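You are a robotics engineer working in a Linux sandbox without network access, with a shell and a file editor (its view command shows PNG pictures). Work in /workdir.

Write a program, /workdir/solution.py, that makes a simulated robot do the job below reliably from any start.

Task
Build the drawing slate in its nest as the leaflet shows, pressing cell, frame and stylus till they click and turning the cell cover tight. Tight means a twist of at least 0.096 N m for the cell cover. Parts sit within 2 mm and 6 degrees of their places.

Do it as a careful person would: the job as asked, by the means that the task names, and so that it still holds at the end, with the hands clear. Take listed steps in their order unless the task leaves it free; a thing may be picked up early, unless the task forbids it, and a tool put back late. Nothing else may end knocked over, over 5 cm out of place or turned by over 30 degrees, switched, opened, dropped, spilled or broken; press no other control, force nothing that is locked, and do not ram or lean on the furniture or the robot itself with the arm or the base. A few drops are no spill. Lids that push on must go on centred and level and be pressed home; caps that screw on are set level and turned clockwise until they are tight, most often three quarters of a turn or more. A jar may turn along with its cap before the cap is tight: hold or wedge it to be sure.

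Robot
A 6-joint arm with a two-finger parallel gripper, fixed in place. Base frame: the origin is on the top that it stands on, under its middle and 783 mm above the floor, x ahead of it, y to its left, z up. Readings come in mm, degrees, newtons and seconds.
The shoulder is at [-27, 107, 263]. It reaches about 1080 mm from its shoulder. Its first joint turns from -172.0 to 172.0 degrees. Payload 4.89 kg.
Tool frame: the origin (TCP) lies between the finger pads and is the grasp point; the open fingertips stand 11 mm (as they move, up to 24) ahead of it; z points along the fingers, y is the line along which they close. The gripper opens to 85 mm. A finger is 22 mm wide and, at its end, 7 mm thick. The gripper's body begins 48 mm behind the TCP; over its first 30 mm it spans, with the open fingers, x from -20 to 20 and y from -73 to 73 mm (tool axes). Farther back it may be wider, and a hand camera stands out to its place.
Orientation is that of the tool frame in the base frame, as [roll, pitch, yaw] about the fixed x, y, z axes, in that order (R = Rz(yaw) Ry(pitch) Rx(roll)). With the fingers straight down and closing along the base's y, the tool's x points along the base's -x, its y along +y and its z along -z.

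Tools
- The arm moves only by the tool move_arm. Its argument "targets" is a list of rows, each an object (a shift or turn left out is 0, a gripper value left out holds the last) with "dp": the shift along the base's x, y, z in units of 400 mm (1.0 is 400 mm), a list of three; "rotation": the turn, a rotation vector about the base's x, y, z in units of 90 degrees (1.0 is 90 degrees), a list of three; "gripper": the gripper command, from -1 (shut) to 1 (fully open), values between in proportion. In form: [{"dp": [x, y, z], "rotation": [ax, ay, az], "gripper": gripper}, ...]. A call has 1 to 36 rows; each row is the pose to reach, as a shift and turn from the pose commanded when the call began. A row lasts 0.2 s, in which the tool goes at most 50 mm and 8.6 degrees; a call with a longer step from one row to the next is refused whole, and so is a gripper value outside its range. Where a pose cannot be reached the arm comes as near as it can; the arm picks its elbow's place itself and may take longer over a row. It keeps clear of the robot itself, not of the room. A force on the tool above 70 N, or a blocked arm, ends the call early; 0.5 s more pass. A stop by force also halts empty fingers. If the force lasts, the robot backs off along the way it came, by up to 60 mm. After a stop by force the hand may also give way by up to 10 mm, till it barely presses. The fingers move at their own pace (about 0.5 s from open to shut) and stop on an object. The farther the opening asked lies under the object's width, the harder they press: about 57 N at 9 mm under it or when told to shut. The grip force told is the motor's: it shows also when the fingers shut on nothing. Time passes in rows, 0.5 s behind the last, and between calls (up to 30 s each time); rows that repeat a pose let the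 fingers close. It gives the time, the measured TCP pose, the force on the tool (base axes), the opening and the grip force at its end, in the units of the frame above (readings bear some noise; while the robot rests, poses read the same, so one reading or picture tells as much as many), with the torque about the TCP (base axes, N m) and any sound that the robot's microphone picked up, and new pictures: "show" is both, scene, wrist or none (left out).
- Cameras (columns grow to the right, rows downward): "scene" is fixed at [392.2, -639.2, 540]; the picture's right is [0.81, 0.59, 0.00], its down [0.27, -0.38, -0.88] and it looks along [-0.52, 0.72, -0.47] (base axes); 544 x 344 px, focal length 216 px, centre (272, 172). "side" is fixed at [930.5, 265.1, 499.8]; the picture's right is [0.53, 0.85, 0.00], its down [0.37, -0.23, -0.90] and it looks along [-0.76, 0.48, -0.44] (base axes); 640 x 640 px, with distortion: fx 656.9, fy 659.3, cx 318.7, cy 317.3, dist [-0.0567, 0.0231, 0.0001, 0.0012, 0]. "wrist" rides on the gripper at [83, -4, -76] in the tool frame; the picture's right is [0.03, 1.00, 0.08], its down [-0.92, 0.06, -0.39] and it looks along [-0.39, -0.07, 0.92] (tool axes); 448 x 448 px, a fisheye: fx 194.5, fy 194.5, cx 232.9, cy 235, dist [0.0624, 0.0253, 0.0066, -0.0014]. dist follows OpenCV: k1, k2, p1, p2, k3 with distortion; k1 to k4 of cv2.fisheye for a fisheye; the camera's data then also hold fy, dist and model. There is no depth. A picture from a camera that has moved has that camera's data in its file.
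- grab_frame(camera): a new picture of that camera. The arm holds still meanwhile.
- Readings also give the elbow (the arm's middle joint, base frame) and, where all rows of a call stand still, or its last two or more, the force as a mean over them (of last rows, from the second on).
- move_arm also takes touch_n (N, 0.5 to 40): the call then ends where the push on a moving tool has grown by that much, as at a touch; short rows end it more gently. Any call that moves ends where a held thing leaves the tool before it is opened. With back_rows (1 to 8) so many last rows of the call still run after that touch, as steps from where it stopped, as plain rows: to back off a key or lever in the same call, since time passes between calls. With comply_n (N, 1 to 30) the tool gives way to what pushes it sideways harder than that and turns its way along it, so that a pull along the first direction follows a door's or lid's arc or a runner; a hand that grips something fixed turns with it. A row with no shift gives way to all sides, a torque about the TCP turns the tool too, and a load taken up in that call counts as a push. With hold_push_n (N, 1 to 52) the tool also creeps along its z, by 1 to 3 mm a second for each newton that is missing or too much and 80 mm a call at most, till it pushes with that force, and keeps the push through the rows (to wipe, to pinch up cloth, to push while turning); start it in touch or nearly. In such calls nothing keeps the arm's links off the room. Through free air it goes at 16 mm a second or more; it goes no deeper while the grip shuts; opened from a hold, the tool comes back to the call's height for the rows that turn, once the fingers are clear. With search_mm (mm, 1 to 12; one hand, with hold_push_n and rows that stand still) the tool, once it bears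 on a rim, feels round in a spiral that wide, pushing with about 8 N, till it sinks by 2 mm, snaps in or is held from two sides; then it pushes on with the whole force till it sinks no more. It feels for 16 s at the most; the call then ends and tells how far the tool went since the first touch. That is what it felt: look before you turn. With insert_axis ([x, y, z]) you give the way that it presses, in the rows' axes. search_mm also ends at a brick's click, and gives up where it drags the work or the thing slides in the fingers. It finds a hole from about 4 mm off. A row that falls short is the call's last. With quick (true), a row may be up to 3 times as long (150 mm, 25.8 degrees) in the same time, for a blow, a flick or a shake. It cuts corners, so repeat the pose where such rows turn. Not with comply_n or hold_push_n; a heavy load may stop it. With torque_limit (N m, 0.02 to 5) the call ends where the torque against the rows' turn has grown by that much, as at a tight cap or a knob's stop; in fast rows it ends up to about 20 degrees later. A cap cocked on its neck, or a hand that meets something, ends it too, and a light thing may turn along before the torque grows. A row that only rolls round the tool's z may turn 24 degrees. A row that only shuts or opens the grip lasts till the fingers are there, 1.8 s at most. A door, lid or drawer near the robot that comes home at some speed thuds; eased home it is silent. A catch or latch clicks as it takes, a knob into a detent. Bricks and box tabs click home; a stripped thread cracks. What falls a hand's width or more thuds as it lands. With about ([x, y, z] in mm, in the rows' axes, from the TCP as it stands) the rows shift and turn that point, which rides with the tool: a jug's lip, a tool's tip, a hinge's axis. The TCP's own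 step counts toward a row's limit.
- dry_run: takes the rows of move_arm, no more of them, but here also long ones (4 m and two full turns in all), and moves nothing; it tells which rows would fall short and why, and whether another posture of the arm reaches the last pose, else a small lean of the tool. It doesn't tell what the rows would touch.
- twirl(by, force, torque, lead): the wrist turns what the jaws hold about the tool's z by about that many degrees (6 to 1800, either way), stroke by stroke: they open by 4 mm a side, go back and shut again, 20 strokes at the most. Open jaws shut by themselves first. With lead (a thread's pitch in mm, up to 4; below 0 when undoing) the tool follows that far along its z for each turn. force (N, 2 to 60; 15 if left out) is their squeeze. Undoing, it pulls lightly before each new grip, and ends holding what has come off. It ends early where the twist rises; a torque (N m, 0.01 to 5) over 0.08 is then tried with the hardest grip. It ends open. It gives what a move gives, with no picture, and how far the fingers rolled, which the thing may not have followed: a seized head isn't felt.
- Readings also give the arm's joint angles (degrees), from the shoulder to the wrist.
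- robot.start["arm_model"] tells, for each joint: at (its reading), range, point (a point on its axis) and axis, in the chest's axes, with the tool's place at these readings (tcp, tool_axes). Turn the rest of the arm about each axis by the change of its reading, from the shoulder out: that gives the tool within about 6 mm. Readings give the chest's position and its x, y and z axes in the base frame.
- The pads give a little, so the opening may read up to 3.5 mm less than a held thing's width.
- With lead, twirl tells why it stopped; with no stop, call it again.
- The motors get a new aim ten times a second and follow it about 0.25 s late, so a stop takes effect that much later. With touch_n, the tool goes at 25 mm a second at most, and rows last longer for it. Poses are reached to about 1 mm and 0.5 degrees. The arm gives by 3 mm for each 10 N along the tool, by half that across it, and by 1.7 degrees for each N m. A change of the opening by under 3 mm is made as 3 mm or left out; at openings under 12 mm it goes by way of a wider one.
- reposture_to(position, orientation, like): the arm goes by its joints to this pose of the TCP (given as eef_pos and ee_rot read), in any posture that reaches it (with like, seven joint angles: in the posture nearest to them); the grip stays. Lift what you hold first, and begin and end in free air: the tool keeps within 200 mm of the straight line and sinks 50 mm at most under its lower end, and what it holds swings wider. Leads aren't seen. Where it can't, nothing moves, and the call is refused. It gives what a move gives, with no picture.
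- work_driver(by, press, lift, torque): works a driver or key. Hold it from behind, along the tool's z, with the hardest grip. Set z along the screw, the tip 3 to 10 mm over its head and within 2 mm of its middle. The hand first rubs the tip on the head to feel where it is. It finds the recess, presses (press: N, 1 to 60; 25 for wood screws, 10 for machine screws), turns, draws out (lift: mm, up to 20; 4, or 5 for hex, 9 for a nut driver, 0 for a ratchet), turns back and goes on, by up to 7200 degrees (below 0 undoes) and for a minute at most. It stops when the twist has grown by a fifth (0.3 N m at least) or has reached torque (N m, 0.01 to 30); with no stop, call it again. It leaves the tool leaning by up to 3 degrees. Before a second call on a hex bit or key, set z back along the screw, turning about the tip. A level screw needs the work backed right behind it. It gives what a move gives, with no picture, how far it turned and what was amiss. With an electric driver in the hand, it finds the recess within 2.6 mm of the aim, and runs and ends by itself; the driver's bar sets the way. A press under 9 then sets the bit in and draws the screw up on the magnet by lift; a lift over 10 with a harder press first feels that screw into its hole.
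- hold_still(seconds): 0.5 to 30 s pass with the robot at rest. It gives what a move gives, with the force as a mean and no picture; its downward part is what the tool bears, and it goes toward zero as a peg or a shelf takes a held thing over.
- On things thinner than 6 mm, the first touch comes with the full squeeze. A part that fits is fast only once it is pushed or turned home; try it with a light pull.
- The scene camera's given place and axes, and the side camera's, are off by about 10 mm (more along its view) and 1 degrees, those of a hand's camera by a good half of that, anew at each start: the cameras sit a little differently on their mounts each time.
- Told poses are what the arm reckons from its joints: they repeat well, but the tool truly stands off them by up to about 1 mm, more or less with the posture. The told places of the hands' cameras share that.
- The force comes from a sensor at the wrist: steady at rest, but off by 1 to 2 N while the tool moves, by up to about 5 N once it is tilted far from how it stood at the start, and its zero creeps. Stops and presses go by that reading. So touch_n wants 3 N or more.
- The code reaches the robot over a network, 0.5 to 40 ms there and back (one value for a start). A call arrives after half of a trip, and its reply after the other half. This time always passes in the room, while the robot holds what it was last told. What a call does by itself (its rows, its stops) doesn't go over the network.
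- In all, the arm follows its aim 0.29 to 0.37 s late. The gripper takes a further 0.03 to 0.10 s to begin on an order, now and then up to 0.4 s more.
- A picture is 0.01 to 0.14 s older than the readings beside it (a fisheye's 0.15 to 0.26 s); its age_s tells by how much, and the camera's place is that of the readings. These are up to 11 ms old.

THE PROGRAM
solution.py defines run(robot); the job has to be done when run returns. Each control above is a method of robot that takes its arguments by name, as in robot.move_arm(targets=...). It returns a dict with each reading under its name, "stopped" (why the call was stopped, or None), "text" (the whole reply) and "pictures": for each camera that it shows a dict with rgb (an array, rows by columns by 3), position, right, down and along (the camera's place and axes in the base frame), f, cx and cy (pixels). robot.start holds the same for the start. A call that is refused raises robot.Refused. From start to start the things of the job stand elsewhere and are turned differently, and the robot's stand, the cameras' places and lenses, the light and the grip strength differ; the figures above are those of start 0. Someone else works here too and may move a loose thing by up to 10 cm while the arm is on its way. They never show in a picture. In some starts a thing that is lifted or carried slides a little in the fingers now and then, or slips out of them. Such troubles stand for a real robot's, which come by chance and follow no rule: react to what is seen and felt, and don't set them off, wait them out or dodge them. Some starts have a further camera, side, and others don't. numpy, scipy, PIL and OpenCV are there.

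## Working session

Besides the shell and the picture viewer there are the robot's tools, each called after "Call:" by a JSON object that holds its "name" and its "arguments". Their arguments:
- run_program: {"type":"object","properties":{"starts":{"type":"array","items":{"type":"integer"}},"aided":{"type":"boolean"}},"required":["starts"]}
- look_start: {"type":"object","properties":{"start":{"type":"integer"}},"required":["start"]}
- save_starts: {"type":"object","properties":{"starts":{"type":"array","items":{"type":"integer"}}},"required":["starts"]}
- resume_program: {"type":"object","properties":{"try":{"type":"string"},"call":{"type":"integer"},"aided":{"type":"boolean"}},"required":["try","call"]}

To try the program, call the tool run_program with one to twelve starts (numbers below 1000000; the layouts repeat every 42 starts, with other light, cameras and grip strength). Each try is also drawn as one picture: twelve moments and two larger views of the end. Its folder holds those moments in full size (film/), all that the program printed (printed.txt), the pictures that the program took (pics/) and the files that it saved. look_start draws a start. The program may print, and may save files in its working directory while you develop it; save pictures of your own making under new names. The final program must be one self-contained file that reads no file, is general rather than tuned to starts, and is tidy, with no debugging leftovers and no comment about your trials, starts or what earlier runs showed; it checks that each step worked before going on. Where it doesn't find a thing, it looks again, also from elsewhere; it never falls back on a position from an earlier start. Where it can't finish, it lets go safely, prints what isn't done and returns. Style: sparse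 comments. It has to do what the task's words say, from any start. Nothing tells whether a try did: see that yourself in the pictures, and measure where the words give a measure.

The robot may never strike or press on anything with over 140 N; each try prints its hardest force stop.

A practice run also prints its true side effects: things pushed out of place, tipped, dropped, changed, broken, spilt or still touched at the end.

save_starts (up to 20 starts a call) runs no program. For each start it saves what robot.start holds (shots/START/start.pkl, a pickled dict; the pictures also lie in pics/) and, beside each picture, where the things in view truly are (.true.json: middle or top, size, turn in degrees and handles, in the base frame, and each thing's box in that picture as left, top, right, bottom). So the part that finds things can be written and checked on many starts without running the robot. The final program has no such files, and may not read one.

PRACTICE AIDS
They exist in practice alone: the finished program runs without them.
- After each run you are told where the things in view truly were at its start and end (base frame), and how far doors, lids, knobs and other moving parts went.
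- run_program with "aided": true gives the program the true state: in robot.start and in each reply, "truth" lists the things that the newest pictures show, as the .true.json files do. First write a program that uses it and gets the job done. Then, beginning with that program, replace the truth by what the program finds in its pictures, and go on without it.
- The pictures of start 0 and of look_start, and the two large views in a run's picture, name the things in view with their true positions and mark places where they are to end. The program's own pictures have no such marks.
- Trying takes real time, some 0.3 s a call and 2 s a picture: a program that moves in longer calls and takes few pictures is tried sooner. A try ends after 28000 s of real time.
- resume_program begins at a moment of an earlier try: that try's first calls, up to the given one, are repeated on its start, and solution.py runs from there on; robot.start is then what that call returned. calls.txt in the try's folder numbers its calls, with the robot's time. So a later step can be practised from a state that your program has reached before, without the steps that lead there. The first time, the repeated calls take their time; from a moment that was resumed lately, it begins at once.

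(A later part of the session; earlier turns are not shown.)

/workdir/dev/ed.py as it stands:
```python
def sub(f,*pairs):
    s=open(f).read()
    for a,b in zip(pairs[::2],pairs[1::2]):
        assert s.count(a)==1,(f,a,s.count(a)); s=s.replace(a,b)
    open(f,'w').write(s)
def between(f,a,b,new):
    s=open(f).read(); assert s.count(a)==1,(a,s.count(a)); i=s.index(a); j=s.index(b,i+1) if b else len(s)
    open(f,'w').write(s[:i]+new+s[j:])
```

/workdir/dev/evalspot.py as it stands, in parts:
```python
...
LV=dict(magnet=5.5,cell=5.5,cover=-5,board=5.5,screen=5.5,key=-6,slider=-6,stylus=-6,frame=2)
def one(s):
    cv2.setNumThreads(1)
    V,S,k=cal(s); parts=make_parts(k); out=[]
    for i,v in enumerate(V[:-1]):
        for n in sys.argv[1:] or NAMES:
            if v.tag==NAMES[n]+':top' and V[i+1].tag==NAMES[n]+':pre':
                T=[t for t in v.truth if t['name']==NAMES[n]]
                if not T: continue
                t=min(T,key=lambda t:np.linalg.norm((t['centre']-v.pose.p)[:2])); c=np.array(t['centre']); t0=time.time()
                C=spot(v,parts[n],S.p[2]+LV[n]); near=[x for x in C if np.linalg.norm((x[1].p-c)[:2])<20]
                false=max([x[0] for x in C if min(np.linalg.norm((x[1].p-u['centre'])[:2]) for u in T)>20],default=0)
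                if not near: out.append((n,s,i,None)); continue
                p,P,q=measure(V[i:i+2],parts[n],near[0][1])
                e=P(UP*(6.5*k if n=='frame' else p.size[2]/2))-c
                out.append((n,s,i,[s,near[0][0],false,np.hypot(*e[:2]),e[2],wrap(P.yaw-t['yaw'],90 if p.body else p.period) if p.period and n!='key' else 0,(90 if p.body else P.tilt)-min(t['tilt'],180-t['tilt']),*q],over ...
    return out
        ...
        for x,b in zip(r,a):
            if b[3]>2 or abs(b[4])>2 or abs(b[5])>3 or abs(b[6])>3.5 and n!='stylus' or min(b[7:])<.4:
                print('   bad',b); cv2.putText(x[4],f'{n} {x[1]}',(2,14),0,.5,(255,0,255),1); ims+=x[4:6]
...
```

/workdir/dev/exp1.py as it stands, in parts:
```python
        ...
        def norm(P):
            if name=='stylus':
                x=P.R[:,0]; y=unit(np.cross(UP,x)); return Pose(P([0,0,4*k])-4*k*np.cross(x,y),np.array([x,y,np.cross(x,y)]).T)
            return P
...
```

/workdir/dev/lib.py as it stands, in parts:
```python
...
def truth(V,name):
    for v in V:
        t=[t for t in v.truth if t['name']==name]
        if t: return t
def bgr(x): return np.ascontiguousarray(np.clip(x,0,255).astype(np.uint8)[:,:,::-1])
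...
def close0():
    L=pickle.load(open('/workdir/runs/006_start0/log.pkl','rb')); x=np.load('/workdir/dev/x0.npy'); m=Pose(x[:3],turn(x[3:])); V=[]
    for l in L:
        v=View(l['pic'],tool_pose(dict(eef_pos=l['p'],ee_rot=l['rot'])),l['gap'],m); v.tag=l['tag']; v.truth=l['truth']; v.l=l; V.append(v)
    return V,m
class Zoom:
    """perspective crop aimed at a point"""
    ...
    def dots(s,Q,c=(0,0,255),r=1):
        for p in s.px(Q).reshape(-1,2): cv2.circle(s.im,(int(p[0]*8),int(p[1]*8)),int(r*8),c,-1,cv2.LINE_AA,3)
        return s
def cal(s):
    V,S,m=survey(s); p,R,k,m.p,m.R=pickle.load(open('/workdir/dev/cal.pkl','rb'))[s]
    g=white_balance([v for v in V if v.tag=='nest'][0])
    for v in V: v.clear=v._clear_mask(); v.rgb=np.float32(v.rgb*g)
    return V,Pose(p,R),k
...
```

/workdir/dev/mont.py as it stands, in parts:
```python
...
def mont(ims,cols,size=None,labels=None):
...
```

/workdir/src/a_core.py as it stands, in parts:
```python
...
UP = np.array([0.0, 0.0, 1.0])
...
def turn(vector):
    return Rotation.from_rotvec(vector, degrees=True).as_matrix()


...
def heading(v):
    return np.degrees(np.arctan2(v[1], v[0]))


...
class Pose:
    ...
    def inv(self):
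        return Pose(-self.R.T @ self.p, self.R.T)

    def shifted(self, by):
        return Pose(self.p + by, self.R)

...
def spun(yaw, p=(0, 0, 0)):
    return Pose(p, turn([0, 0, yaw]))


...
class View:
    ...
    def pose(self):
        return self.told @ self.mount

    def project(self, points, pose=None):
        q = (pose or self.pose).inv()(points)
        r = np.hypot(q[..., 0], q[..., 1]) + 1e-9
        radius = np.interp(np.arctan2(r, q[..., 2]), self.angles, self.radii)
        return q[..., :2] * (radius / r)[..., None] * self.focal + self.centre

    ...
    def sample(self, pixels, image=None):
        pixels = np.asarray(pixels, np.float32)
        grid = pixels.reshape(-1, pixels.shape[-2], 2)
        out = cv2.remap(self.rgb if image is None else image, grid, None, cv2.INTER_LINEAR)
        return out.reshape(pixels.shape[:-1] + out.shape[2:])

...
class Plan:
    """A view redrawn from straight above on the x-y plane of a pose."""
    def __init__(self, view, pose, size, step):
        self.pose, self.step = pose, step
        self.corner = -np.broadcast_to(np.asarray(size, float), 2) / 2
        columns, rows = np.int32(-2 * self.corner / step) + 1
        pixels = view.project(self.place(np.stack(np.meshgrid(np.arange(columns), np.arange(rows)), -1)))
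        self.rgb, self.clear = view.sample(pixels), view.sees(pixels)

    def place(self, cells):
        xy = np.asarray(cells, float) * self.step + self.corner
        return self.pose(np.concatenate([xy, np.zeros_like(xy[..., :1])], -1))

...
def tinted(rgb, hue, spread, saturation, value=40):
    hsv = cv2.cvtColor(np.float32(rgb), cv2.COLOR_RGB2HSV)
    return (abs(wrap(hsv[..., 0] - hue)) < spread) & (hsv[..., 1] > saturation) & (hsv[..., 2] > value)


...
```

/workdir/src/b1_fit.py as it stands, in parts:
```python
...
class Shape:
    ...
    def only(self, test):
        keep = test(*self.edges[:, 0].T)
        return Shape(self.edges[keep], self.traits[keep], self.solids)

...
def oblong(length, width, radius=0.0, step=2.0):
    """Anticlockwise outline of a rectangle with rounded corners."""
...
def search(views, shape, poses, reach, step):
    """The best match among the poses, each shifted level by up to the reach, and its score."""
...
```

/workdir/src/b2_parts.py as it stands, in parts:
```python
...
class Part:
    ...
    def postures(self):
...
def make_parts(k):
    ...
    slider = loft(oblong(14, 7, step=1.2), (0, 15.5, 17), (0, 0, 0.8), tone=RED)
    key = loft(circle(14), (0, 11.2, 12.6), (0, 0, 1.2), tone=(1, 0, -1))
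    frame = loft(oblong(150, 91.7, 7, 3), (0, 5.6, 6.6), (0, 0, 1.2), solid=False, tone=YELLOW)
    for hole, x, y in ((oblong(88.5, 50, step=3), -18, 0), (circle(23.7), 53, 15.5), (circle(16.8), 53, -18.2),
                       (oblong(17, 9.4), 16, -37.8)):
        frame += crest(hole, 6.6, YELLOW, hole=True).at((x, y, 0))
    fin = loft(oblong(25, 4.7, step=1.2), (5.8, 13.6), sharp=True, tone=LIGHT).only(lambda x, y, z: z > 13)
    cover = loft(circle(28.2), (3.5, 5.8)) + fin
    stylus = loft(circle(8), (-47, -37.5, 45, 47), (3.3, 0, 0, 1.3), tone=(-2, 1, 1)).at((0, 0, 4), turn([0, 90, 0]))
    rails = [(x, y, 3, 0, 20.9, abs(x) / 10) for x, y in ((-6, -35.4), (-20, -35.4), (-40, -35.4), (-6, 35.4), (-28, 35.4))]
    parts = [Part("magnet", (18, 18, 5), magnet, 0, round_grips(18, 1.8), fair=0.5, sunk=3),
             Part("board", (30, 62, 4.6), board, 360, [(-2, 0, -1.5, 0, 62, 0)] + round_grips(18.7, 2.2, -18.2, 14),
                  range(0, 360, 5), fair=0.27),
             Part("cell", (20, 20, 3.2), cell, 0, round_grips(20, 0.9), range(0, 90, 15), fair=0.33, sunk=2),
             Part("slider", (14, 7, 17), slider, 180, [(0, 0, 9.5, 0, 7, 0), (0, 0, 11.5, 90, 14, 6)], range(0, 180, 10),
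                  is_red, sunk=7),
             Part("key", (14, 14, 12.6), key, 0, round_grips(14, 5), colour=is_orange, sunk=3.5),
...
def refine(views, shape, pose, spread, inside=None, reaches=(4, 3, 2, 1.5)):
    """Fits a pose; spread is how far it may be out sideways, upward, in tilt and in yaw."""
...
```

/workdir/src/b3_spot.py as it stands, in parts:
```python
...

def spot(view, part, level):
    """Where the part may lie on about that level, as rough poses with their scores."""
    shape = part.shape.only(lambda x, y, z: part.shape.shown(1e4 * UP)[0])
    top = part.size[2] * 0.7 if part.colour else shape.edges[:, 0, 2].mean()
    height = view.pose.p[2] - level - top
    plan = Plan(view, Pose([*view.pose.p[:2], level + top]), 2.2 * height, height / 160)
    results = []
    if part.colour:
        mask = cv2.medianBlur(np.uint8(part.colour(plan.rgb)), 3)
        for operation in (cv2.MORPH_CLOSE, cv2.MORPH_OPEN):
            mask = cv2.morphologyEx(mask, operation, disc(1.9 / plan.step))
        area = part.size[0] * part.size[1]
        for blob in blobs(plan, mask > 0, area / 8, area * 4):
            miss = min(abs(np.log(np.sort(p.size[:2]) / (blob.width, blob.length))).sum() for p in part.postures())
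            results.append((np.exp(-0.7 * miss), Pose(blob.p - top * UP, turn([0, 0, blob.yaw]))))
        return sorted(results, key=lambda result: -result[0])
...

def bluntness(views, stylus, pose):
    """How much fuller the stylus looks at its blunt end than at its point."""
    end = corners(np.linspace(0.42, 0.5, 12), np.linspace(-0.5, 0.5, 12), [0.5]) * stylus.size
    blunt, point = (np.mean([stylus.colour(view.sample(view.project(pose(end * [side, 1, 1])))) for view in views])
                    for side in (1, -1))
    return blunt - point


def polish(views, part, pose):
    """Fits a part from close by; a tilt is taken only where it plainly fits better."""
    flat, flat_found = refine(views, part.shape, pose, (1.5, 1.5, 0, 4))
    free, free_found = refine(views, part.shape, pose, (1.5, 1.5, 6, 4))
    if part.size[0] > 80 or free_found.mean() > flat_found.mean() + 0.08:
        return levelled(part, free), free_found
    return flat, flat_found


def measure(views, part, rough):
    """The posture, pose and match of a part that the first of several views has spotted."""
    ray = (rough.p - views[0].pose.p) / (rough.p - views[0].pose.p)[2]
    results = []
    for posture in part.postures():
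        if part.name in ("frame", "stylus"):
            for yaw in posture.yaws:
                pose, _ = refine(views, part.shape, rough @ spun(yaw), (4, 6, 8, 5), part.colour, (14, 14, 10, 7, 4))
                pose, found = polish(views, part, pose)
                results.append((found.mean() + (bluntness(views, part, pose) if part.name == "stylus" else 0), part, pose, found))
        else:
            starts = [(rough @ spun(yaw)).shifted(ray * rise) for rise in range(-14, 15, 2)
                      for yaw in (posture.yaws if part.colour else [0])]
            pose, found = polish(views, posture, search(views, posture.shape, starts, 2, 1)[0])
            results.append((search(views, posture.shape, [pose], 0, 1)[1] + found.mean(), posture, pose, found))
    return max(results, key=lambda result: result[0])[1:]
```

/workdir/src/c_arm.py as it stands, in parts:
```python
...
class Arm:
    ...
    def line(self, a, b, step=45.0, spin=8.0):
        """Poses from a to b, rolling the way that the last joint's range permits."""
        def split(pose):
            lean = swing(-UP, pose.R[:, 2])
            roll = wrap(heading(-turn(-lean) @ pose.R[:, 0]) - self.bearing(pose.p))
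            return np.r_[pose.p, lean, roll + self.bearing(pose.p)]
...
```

```bash
cd /workdir && cat > dev/e.py <<'E'
from ed import *
sub('src/a_core.py','cv2.cvtColor(np.float32(rgb), cv2.COLOR_RGB2HSV)','cv2.cvtColor(np.float32(rgb).reshape(1, -1, 3), cv2.COLOR_RGB2HSV).reshape(rgb.shape)')
E
python dev/e.py; time OMP_NUM_THREADS=1 python dev/evalspot.py stylus frame key slider 2>&1 | tail -32
```

```text
stylus missed [] t 0.2 (score false xy z yaw tilt q q)
[[   0.76    0.      0.18   -1.98 -179.78  -74.89    0.09    0.2 ]
 [   0.89    0.      0.61    0.43   -0.06   -4.42    0.82    0.81]
 [   0.99    0.23    6.27    2.34    0.83    5.58    0.9     0.89]]
   bad [   4.      0.84    0.      1.14    0.85 -179.53    0.27    0.67    0.66]
   bad [  11.      0.91    0.      5.15   -0.22 -179.78  -14.96    0.65    0.78]
   bad [ 29.     0.91   0.     0.18   2.21  -0.28 -13.83   0.81   0.83]
   bad [31.    0.86  0.    1.46  2.34  0.42  5.58  0.69  0.42]
   bad [ 34.     0.91   0.     6.27  -1.03  -0.04 -74.8    0.09   0.2 ]
frame missed [] t 0.1 (score false xy z yaw tilt q q)
[[ 0.89  0.    0.04 -1.28 -1.06 -1.48  0.59  0.57]
 [ 0.93  0.    0.53 -0.42  0.02 -0.17  0.75  0.67]
 [ 0.99  0.38  1.34  1.84  1.17  0.97  0.88  0.82]]
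key missed [14, 16] t 0.3 (score false xy z yaw tilt q q)
[[ 0.78  0.    0.02 -1.28  0.    0.    0.69  0.6 ]
 [ 0.88  0.    0.79  0.33  0.    0.    0.87  0.8 ]
 [ 0.99  0.71  2.26  2.18  0.    6.57  0.92  0.88]]
   bad [ 2.    0.99  0.    0.79 -0.36  0.    6.57  0.87  0.87]
   bad [11.    0.87  0.    2.26 -0.32  0.    0.    0.71  0.73]
   bad [30.    0.92  0.    0.57  2.18  0.    4.95  0.89  0.66]
slider missed [] t 0.7 (score false xy z yaw tilt q q)
[[ 0.71  0.    0.11 -0.94 -2.04  0.    0.53  0.58]
 [ 0.8   0.    0.72  0.81 -0.16  0.    0.84  0.85]
 [ 0.98  0.38  1.42  2.36 22.8   3.09  0.92  0.91]]
   bad [15.    0.71  0.    0.54  1.28 22.8   0.    0.8   0.85]
   bad [31.    0.81  0.    0.82  2.36 -1.46  0.    0.79  0.78]
real	0m51.585s
user	1m31.411s
sys	0m0.756s
```

View /workdir/v/a.png

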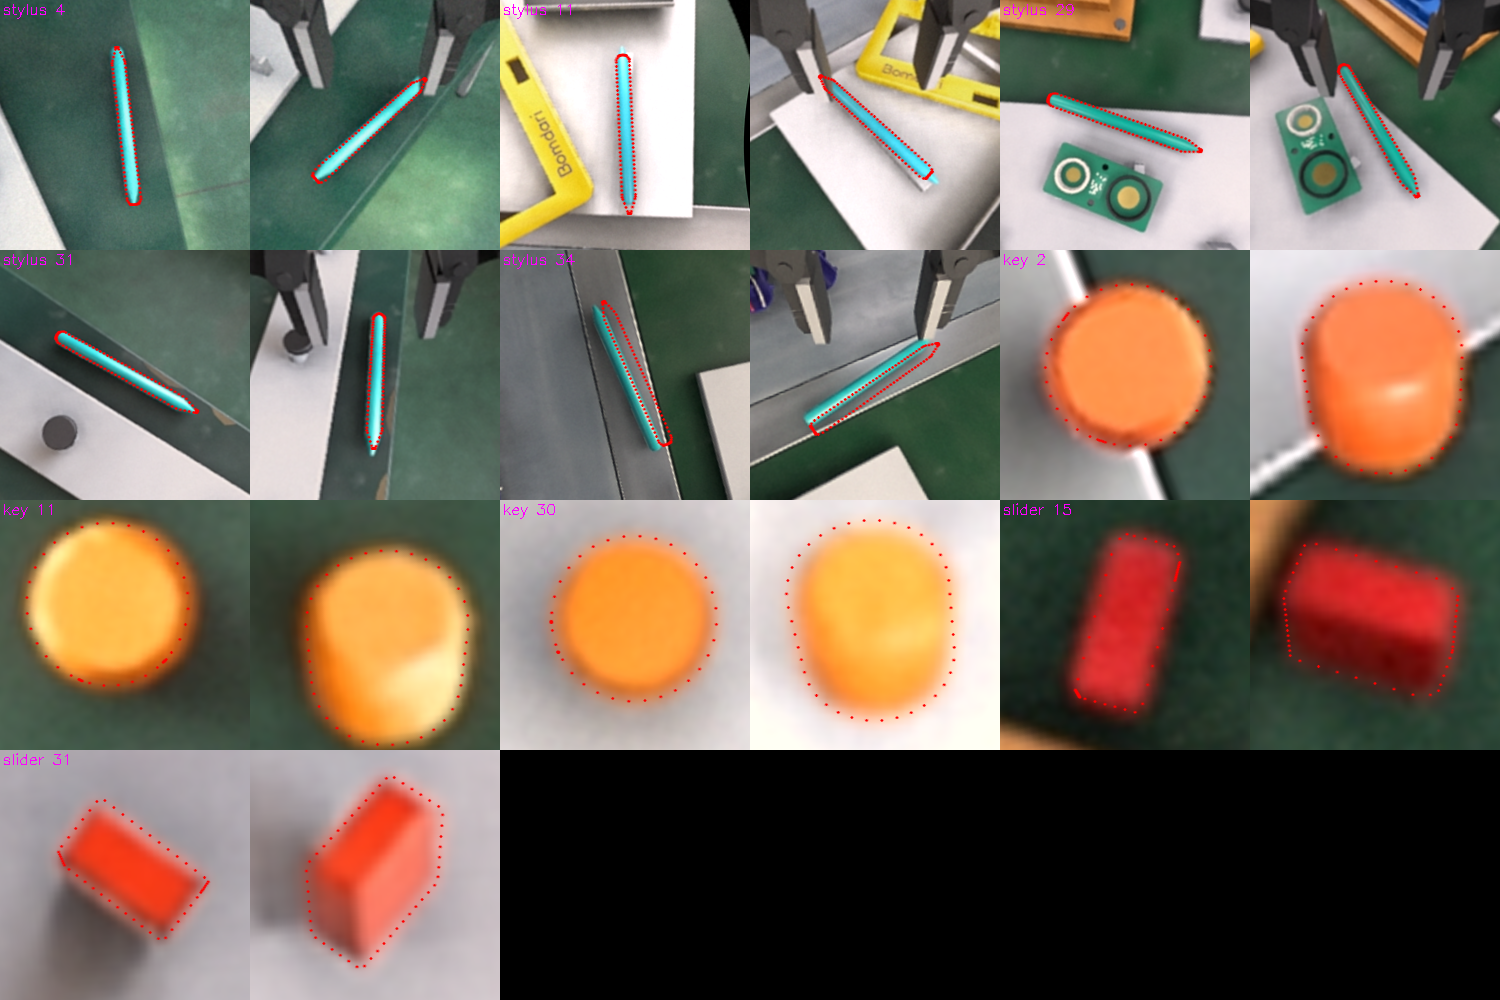

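```bash
cd /workdir && cat > dev/e.py <<'E'
from ed import *
between('src/b3_spot.py','def bluntness(','def polish(','')
between('src/b3_spot.py','def measure(',None,'''def measure(views, part, rough):
    """The posture, pose and match of a part that the first of several views has spotted."""
    ray = (rough.p - views[0].pose.p) / (rough.p - views[0].pose.p)[2]
    levels = [rough.shifted(ray * rise) for rise in range(-14, 21, 2)]
    if part.name == "frame":
        starts = [(part, refine(views, part.shape, rough @ spun(yaw), (4, 6, 8, 5), part.colour, (14, 14, 10, 7, 4))[0])
                  for yaw in part.yaws]
    elif part.name == "stylus":
        axis, _ = search(views, part.shape, [q @ Pose(R=turn([0, a, 0])) for q in levels for a in range(-15, 16, 5)], 3, 1)
        axis, _ = polish(views, part, axis)
        ends = part.shape.only(lambda x, y, z: abs(x) > 0.38 * part.size[0])
        starts = [(part, search(views, ends, [axis @ spun(yaw, (x, 0, 0)) for x in range(-25, 26)], 0, 1)[0]) for yaw in part.yaws]
    else:
        starts = [(p, search(views, p.shape, [q @ spun(yaw) for q in levels for yaw in (p.yaws if p.colour else [0])], 2, 1)[0])
                  for p in part.postures()]
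    results = [(posture, *polish(views, posture, pose)) for posture, pose in starts]
    if DEBUG: DEBUG.append(sorted(r[2].mean() + search(views, r[0].shape, [r[1]], 0, 1)[1] for r in results))
    return max(results, key=lambda r: r[2].mean() + search(views, r[0].shape, [r[1]], 0, 1)[1])
DEBUG=[0]

''')
sub('src/b3_spot.py','def spot(view, part, level):','def spot(view, part, level, free):','''    results = []
    if part.colour:''','''    plan.clear &= free(part, view.pose.p, plan.points)
    results = []
    if part.colour:''')
sub('src/a_core.py','''        pixels = view.project(self.place(np.stack(np.meshgrid(np.arange(columns), np.arange(rows)), -1)))
''','''        self.points = self.place(np.stack(np.meshgrid(np.arange(columns), np.arange(rows)), -1))
        pixels = view.project(self.points)
''')
sub('dev/evalspot.py',"S.p[2]+LV[n])","S.p[2]+LV[n],free)",'''    for i,v in enumerate(V[:-1]):''','''    def free(part,eye,pts):
        e,q=S.inv()(eye),S.inv()(pts); ok=np.ones(q.shape[:2],bool)
        if part.name in('key','frame'):
            for z in (-8,2):
                d=(abs(e+(q-e)*(z-e[2])/(q[...,2:]-e[2]))[...,:2]-np.array([75,46])*k).max(-1); ok&=(d<0)|(d>20)
        return ok
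    for i,v in enumerate(V[:-1]):''',"*q],over","*q,1+DEBUG[-1][-1]-([0]+DEBUG[-1])[-2]],over","min(b[7:])<.4","min(b[7:])<.4 or b[-1]<1.15")
E
python dev/e.py; time OMP_NUM_THREADS=1 python dev/evalspot.py stylus frame key slider 2>&1 | tail -32
```

```text
stylus missed [] t 0.7 (score false xy z yaw tilt q q)
[[  0.76   0.     0.19  -2.01  -0.91 -74.9    0.65   0.44   1.03]
 [  0.89   0.     0.6    0.42   0.01  -4.45   0.83   0.81   1.19]
 [  0.99   0.23   1.27   2.47 179.02   1.23   0.9    0.9    1.28]]
   bad [ 3.    0.92  0.    0.54 -0.65  0.3   0.04  0.71  0.83  1.14]
   bad [4.   0.84 0.   0.63 0.54 0.47 0.85 0.82 0.74 1.15]
   bad [13.    0.87  0.    0.49 -0.73  0.23  0.01  0.8   0.9   1.12]
   bad [ 25.     0.9    0.     1.27  -2.01  -0.01 -13.65   0.73   0.66   1.13]
   bad [ 28.     0.76   0.     0.3    0.5  179.02 -12.76   0.65   0.71   1.03]
   bad [ 29.     0.91   0.     0.19   2.47  -0.38 -14.06   0.81   0.84   1.24]
   bad [31.    0.86  0.    1.14  0.79  0.69  1.23  0.71  0.44  1.06]
   bad [ 33.     0.82   0.     0.47  -0.04  -0.32 -14.17   0.79   0.73   1.08]
   bad [ 34.     0.91   0.     0.2   -0.73   0.03 -73.95   0.85   0.78   1.13]
frame missed [] t 0.2 (score false xy z yaw tilt q q)
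[[ 0.89  0.    0.04 -1.28 -1.06 -1.48  0.59  0.57  1.37]
 [ 0.93  0.    0.53 -0.42  0.02 -0.17  0.75  0.67  1.47]
 [ 0.99  0.    1.34  1.84  1.17  0.97  0.88  0.82  1.56]]
key missed [16] t 0.4 (score false xy z yaw tilt q q)
[[ 0.14  0.    0.02 -1.28  0.    0.    0.    0.16  1.02]
 [ 0.88  0.11  0.79  0.35  0.    0.    0.87  0.8   1.43]
 [ 0.99  0.71 16.81 23.26  0.    6.57  0.92  0.88  1.56]]
   bad [ 2.    0.99  0.13  0.79 -0.36  0.    6.57  0.87  0.87  1.48]
   bad [11.    0.87  0.    2.26 -0.32  0.    0.    0.71  0.73  1.35]
   bad [14.    0.14  0.07 16.81 23.26  0.    0.    0.    0.16  1.02]
   bad [30.    0.92  0.08  0.57  2.18  0.    4.95  0.89  0.66  1.55]
slider missed [] t 0.8 (score false xy z yaw tilt q q)
[[ 0.71  0.    0.11 -0.94 -2.04  0.    0.53  0.58  1.12]
 [ 0.8   0.    0.72  0.81 -0.16  0.    0.84  0.85  1.35]
 [ 0.98  0.38  1.42  2.36 22.8   3.09  0.92  0.91  1.57]]
   bad [15.    0.71  0.    0.54  1.28 22.8   0.    0.8   0.85  1.26]
   bad [21.    0.98  0.    0.32  0.28 -2.04  0.    0.61  0.87  1.12]
   bad [31.    0.81  0.    0.82  2.36 -1.46  0.    0.79  0.78  1.41]
real	1m4.264s
user	1m54.715s
sys	0m0.747s
```

```bash
cd /workdir && cat > dev/t2.py <<'E'
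from geo import *
ims=[]
for s in (14,16):
    V,S,k=cal(s)
    for v in V:
        if v.tag.startswith('erase key'):
            t=truth([v],'erase key')[0]; print(s,S.inv()(t['centre']),k); z=Zoom(v,t['centre'],70,380)
            z.dots(S(np.c_[oblong(150*k+40,92*k+40),np.full(len(oblong(150*k+40,92*k+40)),2)])); ims.append(z.im)
for s in (28,31):
    V,S,k=cal(s)
    for v in V:
        if v.tag.startswith('stylus'): ims.append(Zoom(v,truth([v],'stylus')[0]['centre'],110,380).im)
cv2.imwrite('v/a.png',mont(ims,4))
E
python dev/t2.py
```

```text
14 [ 16.02 -80.07  -2.05] 1.064766080682183
14 [ 16.02 -80.07  -2.05] 1.064766080682183
16 [-97.12 -81.65  -2.08] 1.0518820431878764
16 [-97.12 -81.65  -2.08] 1.0518820431878764
```

View /workdir/v/a.png

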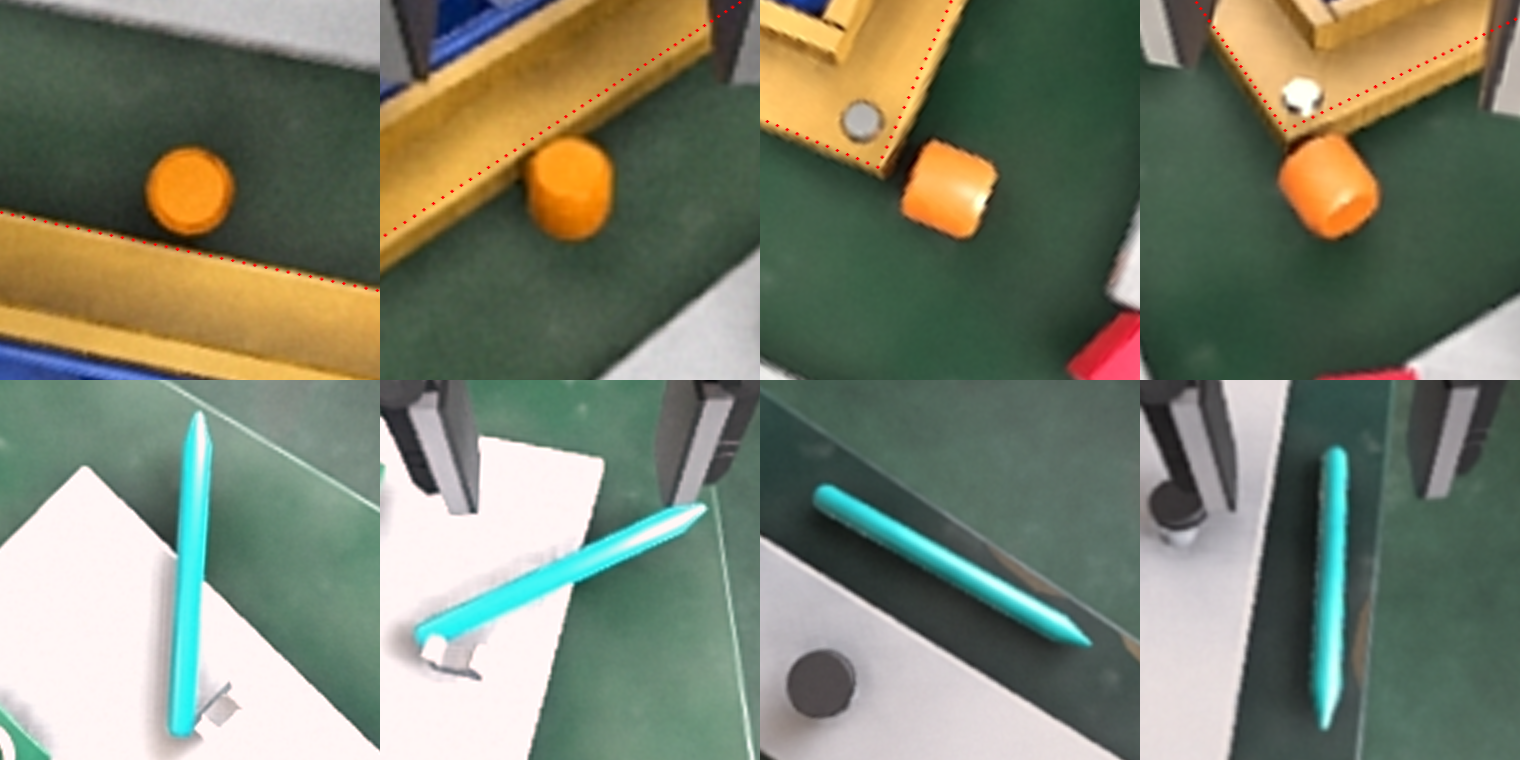

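```bash
cd /workdir && cat > dev/e.py <<'E'
from ed import *
sub('dev/evalspot.py','(d>20)','(d>23)')
sub('src/b2_parts.py',', tone=(-2, 1, 1))',')')
sub('src/b3_spot.py','DEBUG=[0]\n','''DEBUG=[0]


def chamfer_vote(view, part, pose):
    """Positive where the outline of a lying part has its blunted corners at the end that the pose says."""
    ways = turn(np.outer(np.arange(0, 360, 3), UP))[:, :2, 0]

    def lopsidedness(outline):
        extent = (outline @ ways.T).max(0) + (outline @ ways.T).min(0)
        return extent - ways @ np.linalg.lstsq(ways, extent, rcond=None)[0]
    outlines = [view.project((pose @ spun(yaw))(part.shape.edges[:, 0])) for yaw in (0, 180)]
    middle = view.project(pose(UP * part.size[2] / 2))
    radii = (((np.vstack(outlines) - middle) @ ways.T).max(0) / np.maximum(ways @ ways.T, 1e-3)).min(1)
    offsets = np.arange(-3.5, 3.01, 0.25)
    falls = np.maximum(0, -np.diff(view.sample(middle + (radii[:, None] + offsets)[..., None] * ways[:, None])[..., 0])) ** 2
    radii += falls @ (offsets[1:] - 0.125) / (falls.sum(1) + 1e-6)
    said, other, seen = map(lopsidedness, outlines + [middle + radii[:, None] * ways])
    return (2 * seen - said - other) @ (said - other) / ((said - other) @ (said - other))
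''')
E
python dev/e.py; OMP_NUM_THREADS=1 python dev/evalspot.py stylus key 2>&1 | tail -22
cat > dev/t2.py <<'E'
from geo import *
ims=[]
for s,n in [(16,'erase key'),(24,'erase key')]+[(s,'lock slider') for s in (2,15,20,24,35)]:
    V,S,k=cal(s); W=[v for v in V if v.tag.startswith(n)]; t=truth(W,n)[0]; part=make_parts(k)[n.split()[1]]
    p,P,q=measure(W,part,Pose([*t['centre'][:2],S.p[2]-8])); votes=np.array([chamfer_vote(v,p,P) for v in W]); print(s,n,q,votes)
    if votes[0]<0: P=P@spun(180)
    ims.append(Zoom(W[0],t['centre'],30,200).dots((P@p.body)(UP*part.size[2]),(255,255,0),4).im)
cv2.imwrite('v/a.png',mont(ims,7))
E
python dev/t2.py
```

```text
 [  0.89   0.     0.61   0.59  -0.05  -4.61   0.86   0.85   1.18]
 [  0.99   0.23   5.21   2.27   0.91   1.88   0.94   0.94   1.27]]
   bad [  0.     0.89   0.     1.23  -3.71   0.33 -71.89   0.75   0.85   1.17]
   bad [ 2.    0.89  0.    1.15  0.96 -0.01  1.56  0.84  0.79  1.08]
   bad [  9.     0.95   0.     1.02   2.27  -0.22 -14.63   0.78   0.88   1.18]
   bad [ 11.     0.91   0.     1.08   0.12   0.28 -14.14   0.8    0.9    1.13]
   bad [13.    0.87  0.    0.48 -0.57  0.46  0.02  0.84  0.92  1.12]
   bad [ 17.     0.94   0.     0.53   0.94   0.74 -11.44   0.69   0.72   1.14]
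   bad [ 21.     0.84   0.     0.81   1.03  -0.06 -13.07   0.82   0.75   1.12]
   bad [ 25.     0.9    0.     0.66  -1.78   0.04 -14.22   0.82   0.66   1.14]
   bad [ 26.     0.88   0.     0.56   1.01   0.07 -14.29   0.89   0.92   1.15]
   bad [ 27.     0.99   0.     5.21   1.6    0.6  -13.49   0.68   0.49   1.01]
   bad [ 28.     0.76   0.     0.32   0.96  -0.66 -14.35   0.82   0.77   1.09]
   bad [ 34.     0.91   0.     0.29  -0.41  -0.46 -74.23   0.71   0.81   1.1 ]
key missed [] t 0.4 (score false xy z yaw tilt q q)
[[ 0.78  0.    0.02 -1.28  0.    0.    0.66  0.6   1.14]
 [ 0.88  0.06  0.73  0.33  0.    0.    0.87  0.8   1.44]
 [ 0.99  0.71  2.26  2.18  0.    6.57  0.92  0.88  1.56]]
   bad [ 2.    0.99  0.13  0.79 -0.36  0.    6.57  0.87  0.87  1.48]
   bad [11.    0.87  0.    2.26 -0.32  0.    0.    0.71  0.73  1.35]
   bad [16.    0.86  0.33  0.24  1.4   0.    0.    0.66  0.76  1.14]
   bad [30.    0.92  0.08  0.57  2.18  0.    4.95  0.89  0.66  1.55]
16 erase key [0.83 0.84] [0.83 1.28]
24 erase key [0.73 0.79] [0.57 0.73]
2 lock slider [0.85] [0.17]
15 lock slider [0.84 0.82] [-0.16 -0.16]
20 lock slider [0.9  0.61] [-0.1  -0.38]
24 lock slider [0.81 0.85] [0.35 0.05]
35 lock slider [0.85 0.59] [-0.13  0.19]
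```

View /workdir/v/a.png

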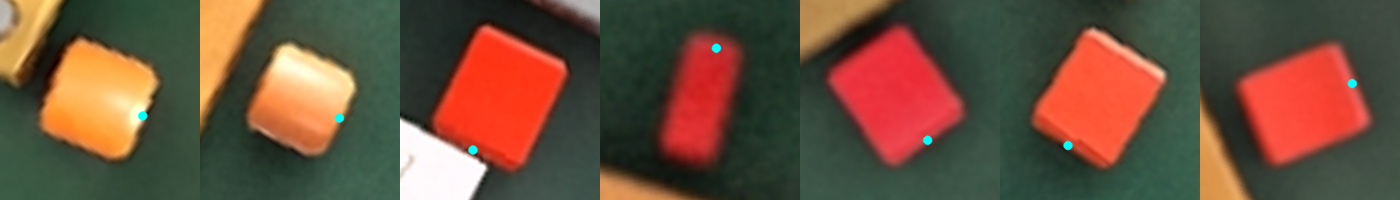

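```bash
cd /workdir && cat > dev/t2.py <<'E'
from geo import *
ims=[];pl=[]
for s,n in [(s,'lock slider') for s in (2,15,20,24,35)]:
    V,S,k=cal(s); W=[v for v in V if v.tag.startswith(n)]; t=truth(W,n)[0]; part=make_parts(k)[n.split()[1]]
    p,P,q=measure(W,part,Pose([*t['centre'][:2],S.p[2]-8])); B=P@p.body
    T=spun(heading(B.R[:,2]),P(UP*p.size[2])); v=W[0]; print(s,k,T.inv()(v.pose.p))
    pn=Plan(v,T,24,.08); im=cv2.remap(v.rgb,np.float32(v.project(pn.points)),None,cv2.INTER_LANCZOS4); ims.append(bgr(im))
    w=int(p.size[:2].min()*.3/.08); pr=im[150-w:150+w].mean(0); g=np.full((301,301,3),255,np.uint8)
    for c,col in enumerate(((0,0,255),(0,160,0),(255,0,0))): cv2.polylines(g,[np.int32(np.c_[np.arange(301),290-pr[:,c]])],False,col)
    pl.append(g)
V,m=close0(); z=[]
for v in V:
    t=truth([v],'lock slider')
    if t: z.append((np.linalg.norm(t[0]['centre']-v.pose.p),Zoom(v,t[0]['centre'],26,301).im))
z.sort(key=lambda x:x[0]); print([round(x[0]) for x in z[:5]])
cv2.imwrite('v/a.png',mont(ims+pl+[x[1] for x in z[:5]],5))
E
python dev/t2.py
```

```text
2 1.0257581353567748 [  9.97   5.21 117.42]
15 0.9913080067771596 [ 14.9   3.9 129.2]
20 0.9608919547962882 [ -7.18   4.37 124.21]
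24 0.97437205580741 [  6.03   4.26 116.37]
35 0.9411118232576258 [  1.65   2.66 109.82]
[67, 75, 79, 88, 95]
```

View /workdir/v/a.png

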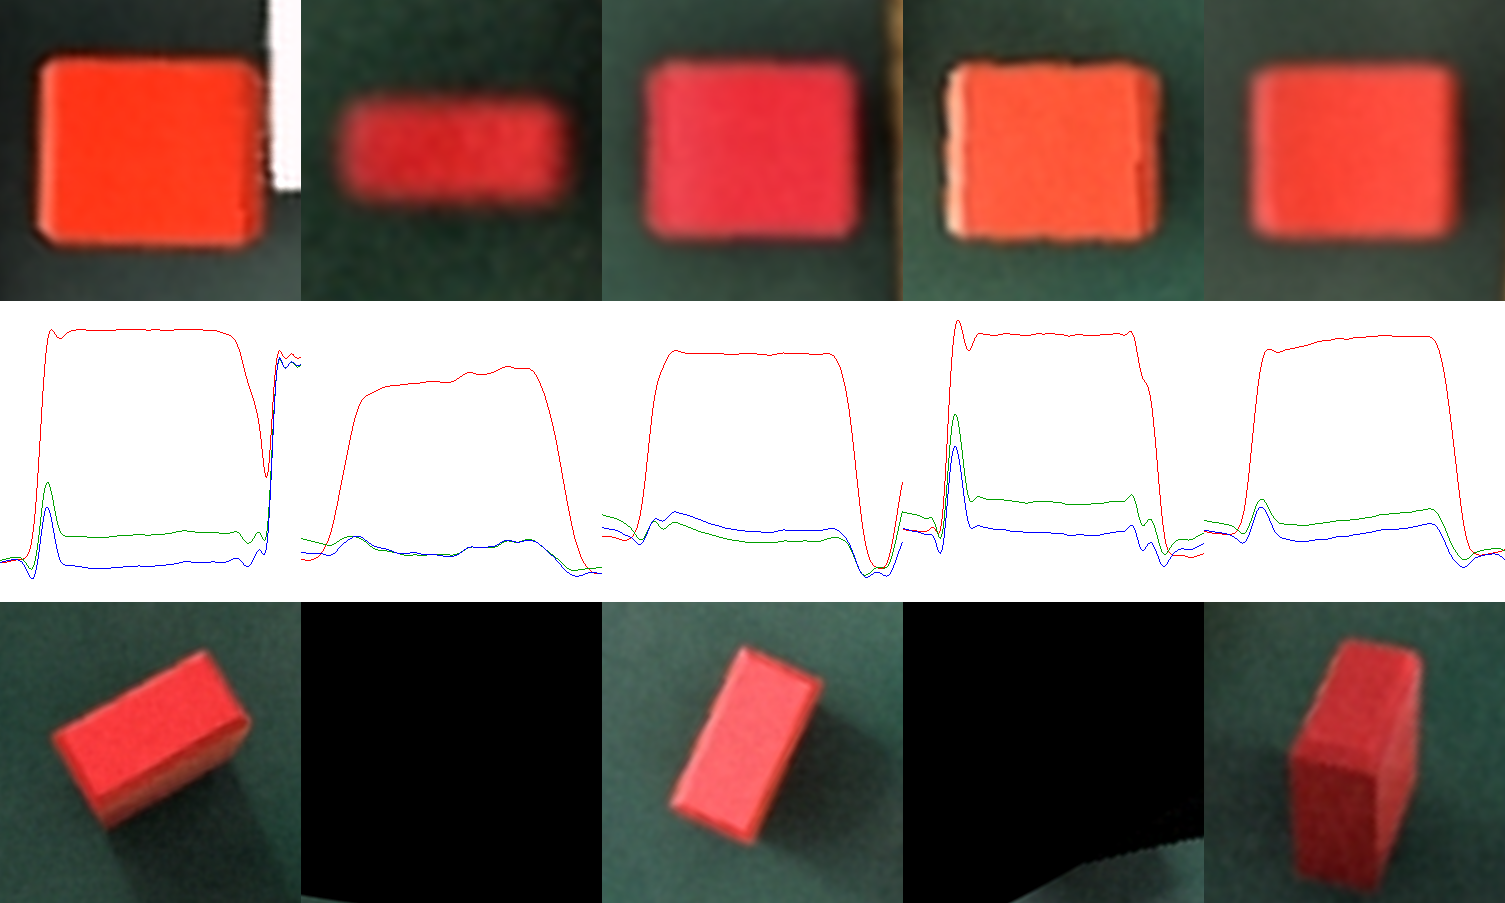

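```bash
cd /workdir && cat > dev/t2.py <<'E'
from geo import *
Z=[]
for s in range(36):
    if s in (2,15,20,24,35): continue
    V,S,k=cal(s); W=[v for v in V if v.tag.startswith('lock slider')]
    if len(W)<2: continue
    t=truth(W,'lock slider')[0]; part=make_parts(k)['slider']
    p,P,q=measure(W,part,Pose(t['centre']-8.5*k*UP)); v=W[1]; e=P.inv()(v.pose.p)
    if e[1]>0: P=P@spun(180); e=P.inv()(v.pose.p)
    F=P@Pose([0,-3.5*k,8.5*k],turn([-90,0,0])); pn=Plan(v,F,(24,36),.08); im=cv2.remap(v.rgb,np.float32(v.project(pn.points)),None,cv2.INTER_LANCZOS4)
    sharp=abs(np.diff(im[200:260].mean(0),axis=0)).sum(1).max()/abs(im[230,150]-im[230,10]).sum()
    im=bgr(im); cv2.putText(im,str(s),(2,14),0,.5,(255,0,255),1)
    for z in (0,1,2,15,16,17): cv2.line(im,(0,int(225+(8.5-z)*k/.08)),(40,int(225+(8.5-z)*k/.08)),(0,255,255))
    Z.append((sharp*(abs(e[1])/np.linalg.norm(e))**2,im))
Z.sort(key=lambda x:-x[0]); cv2.imwrite('v/a.png',mont([z[1] for z in Z[:10]],5))
E
python dev/t2.py
```

```text
(no output)
```

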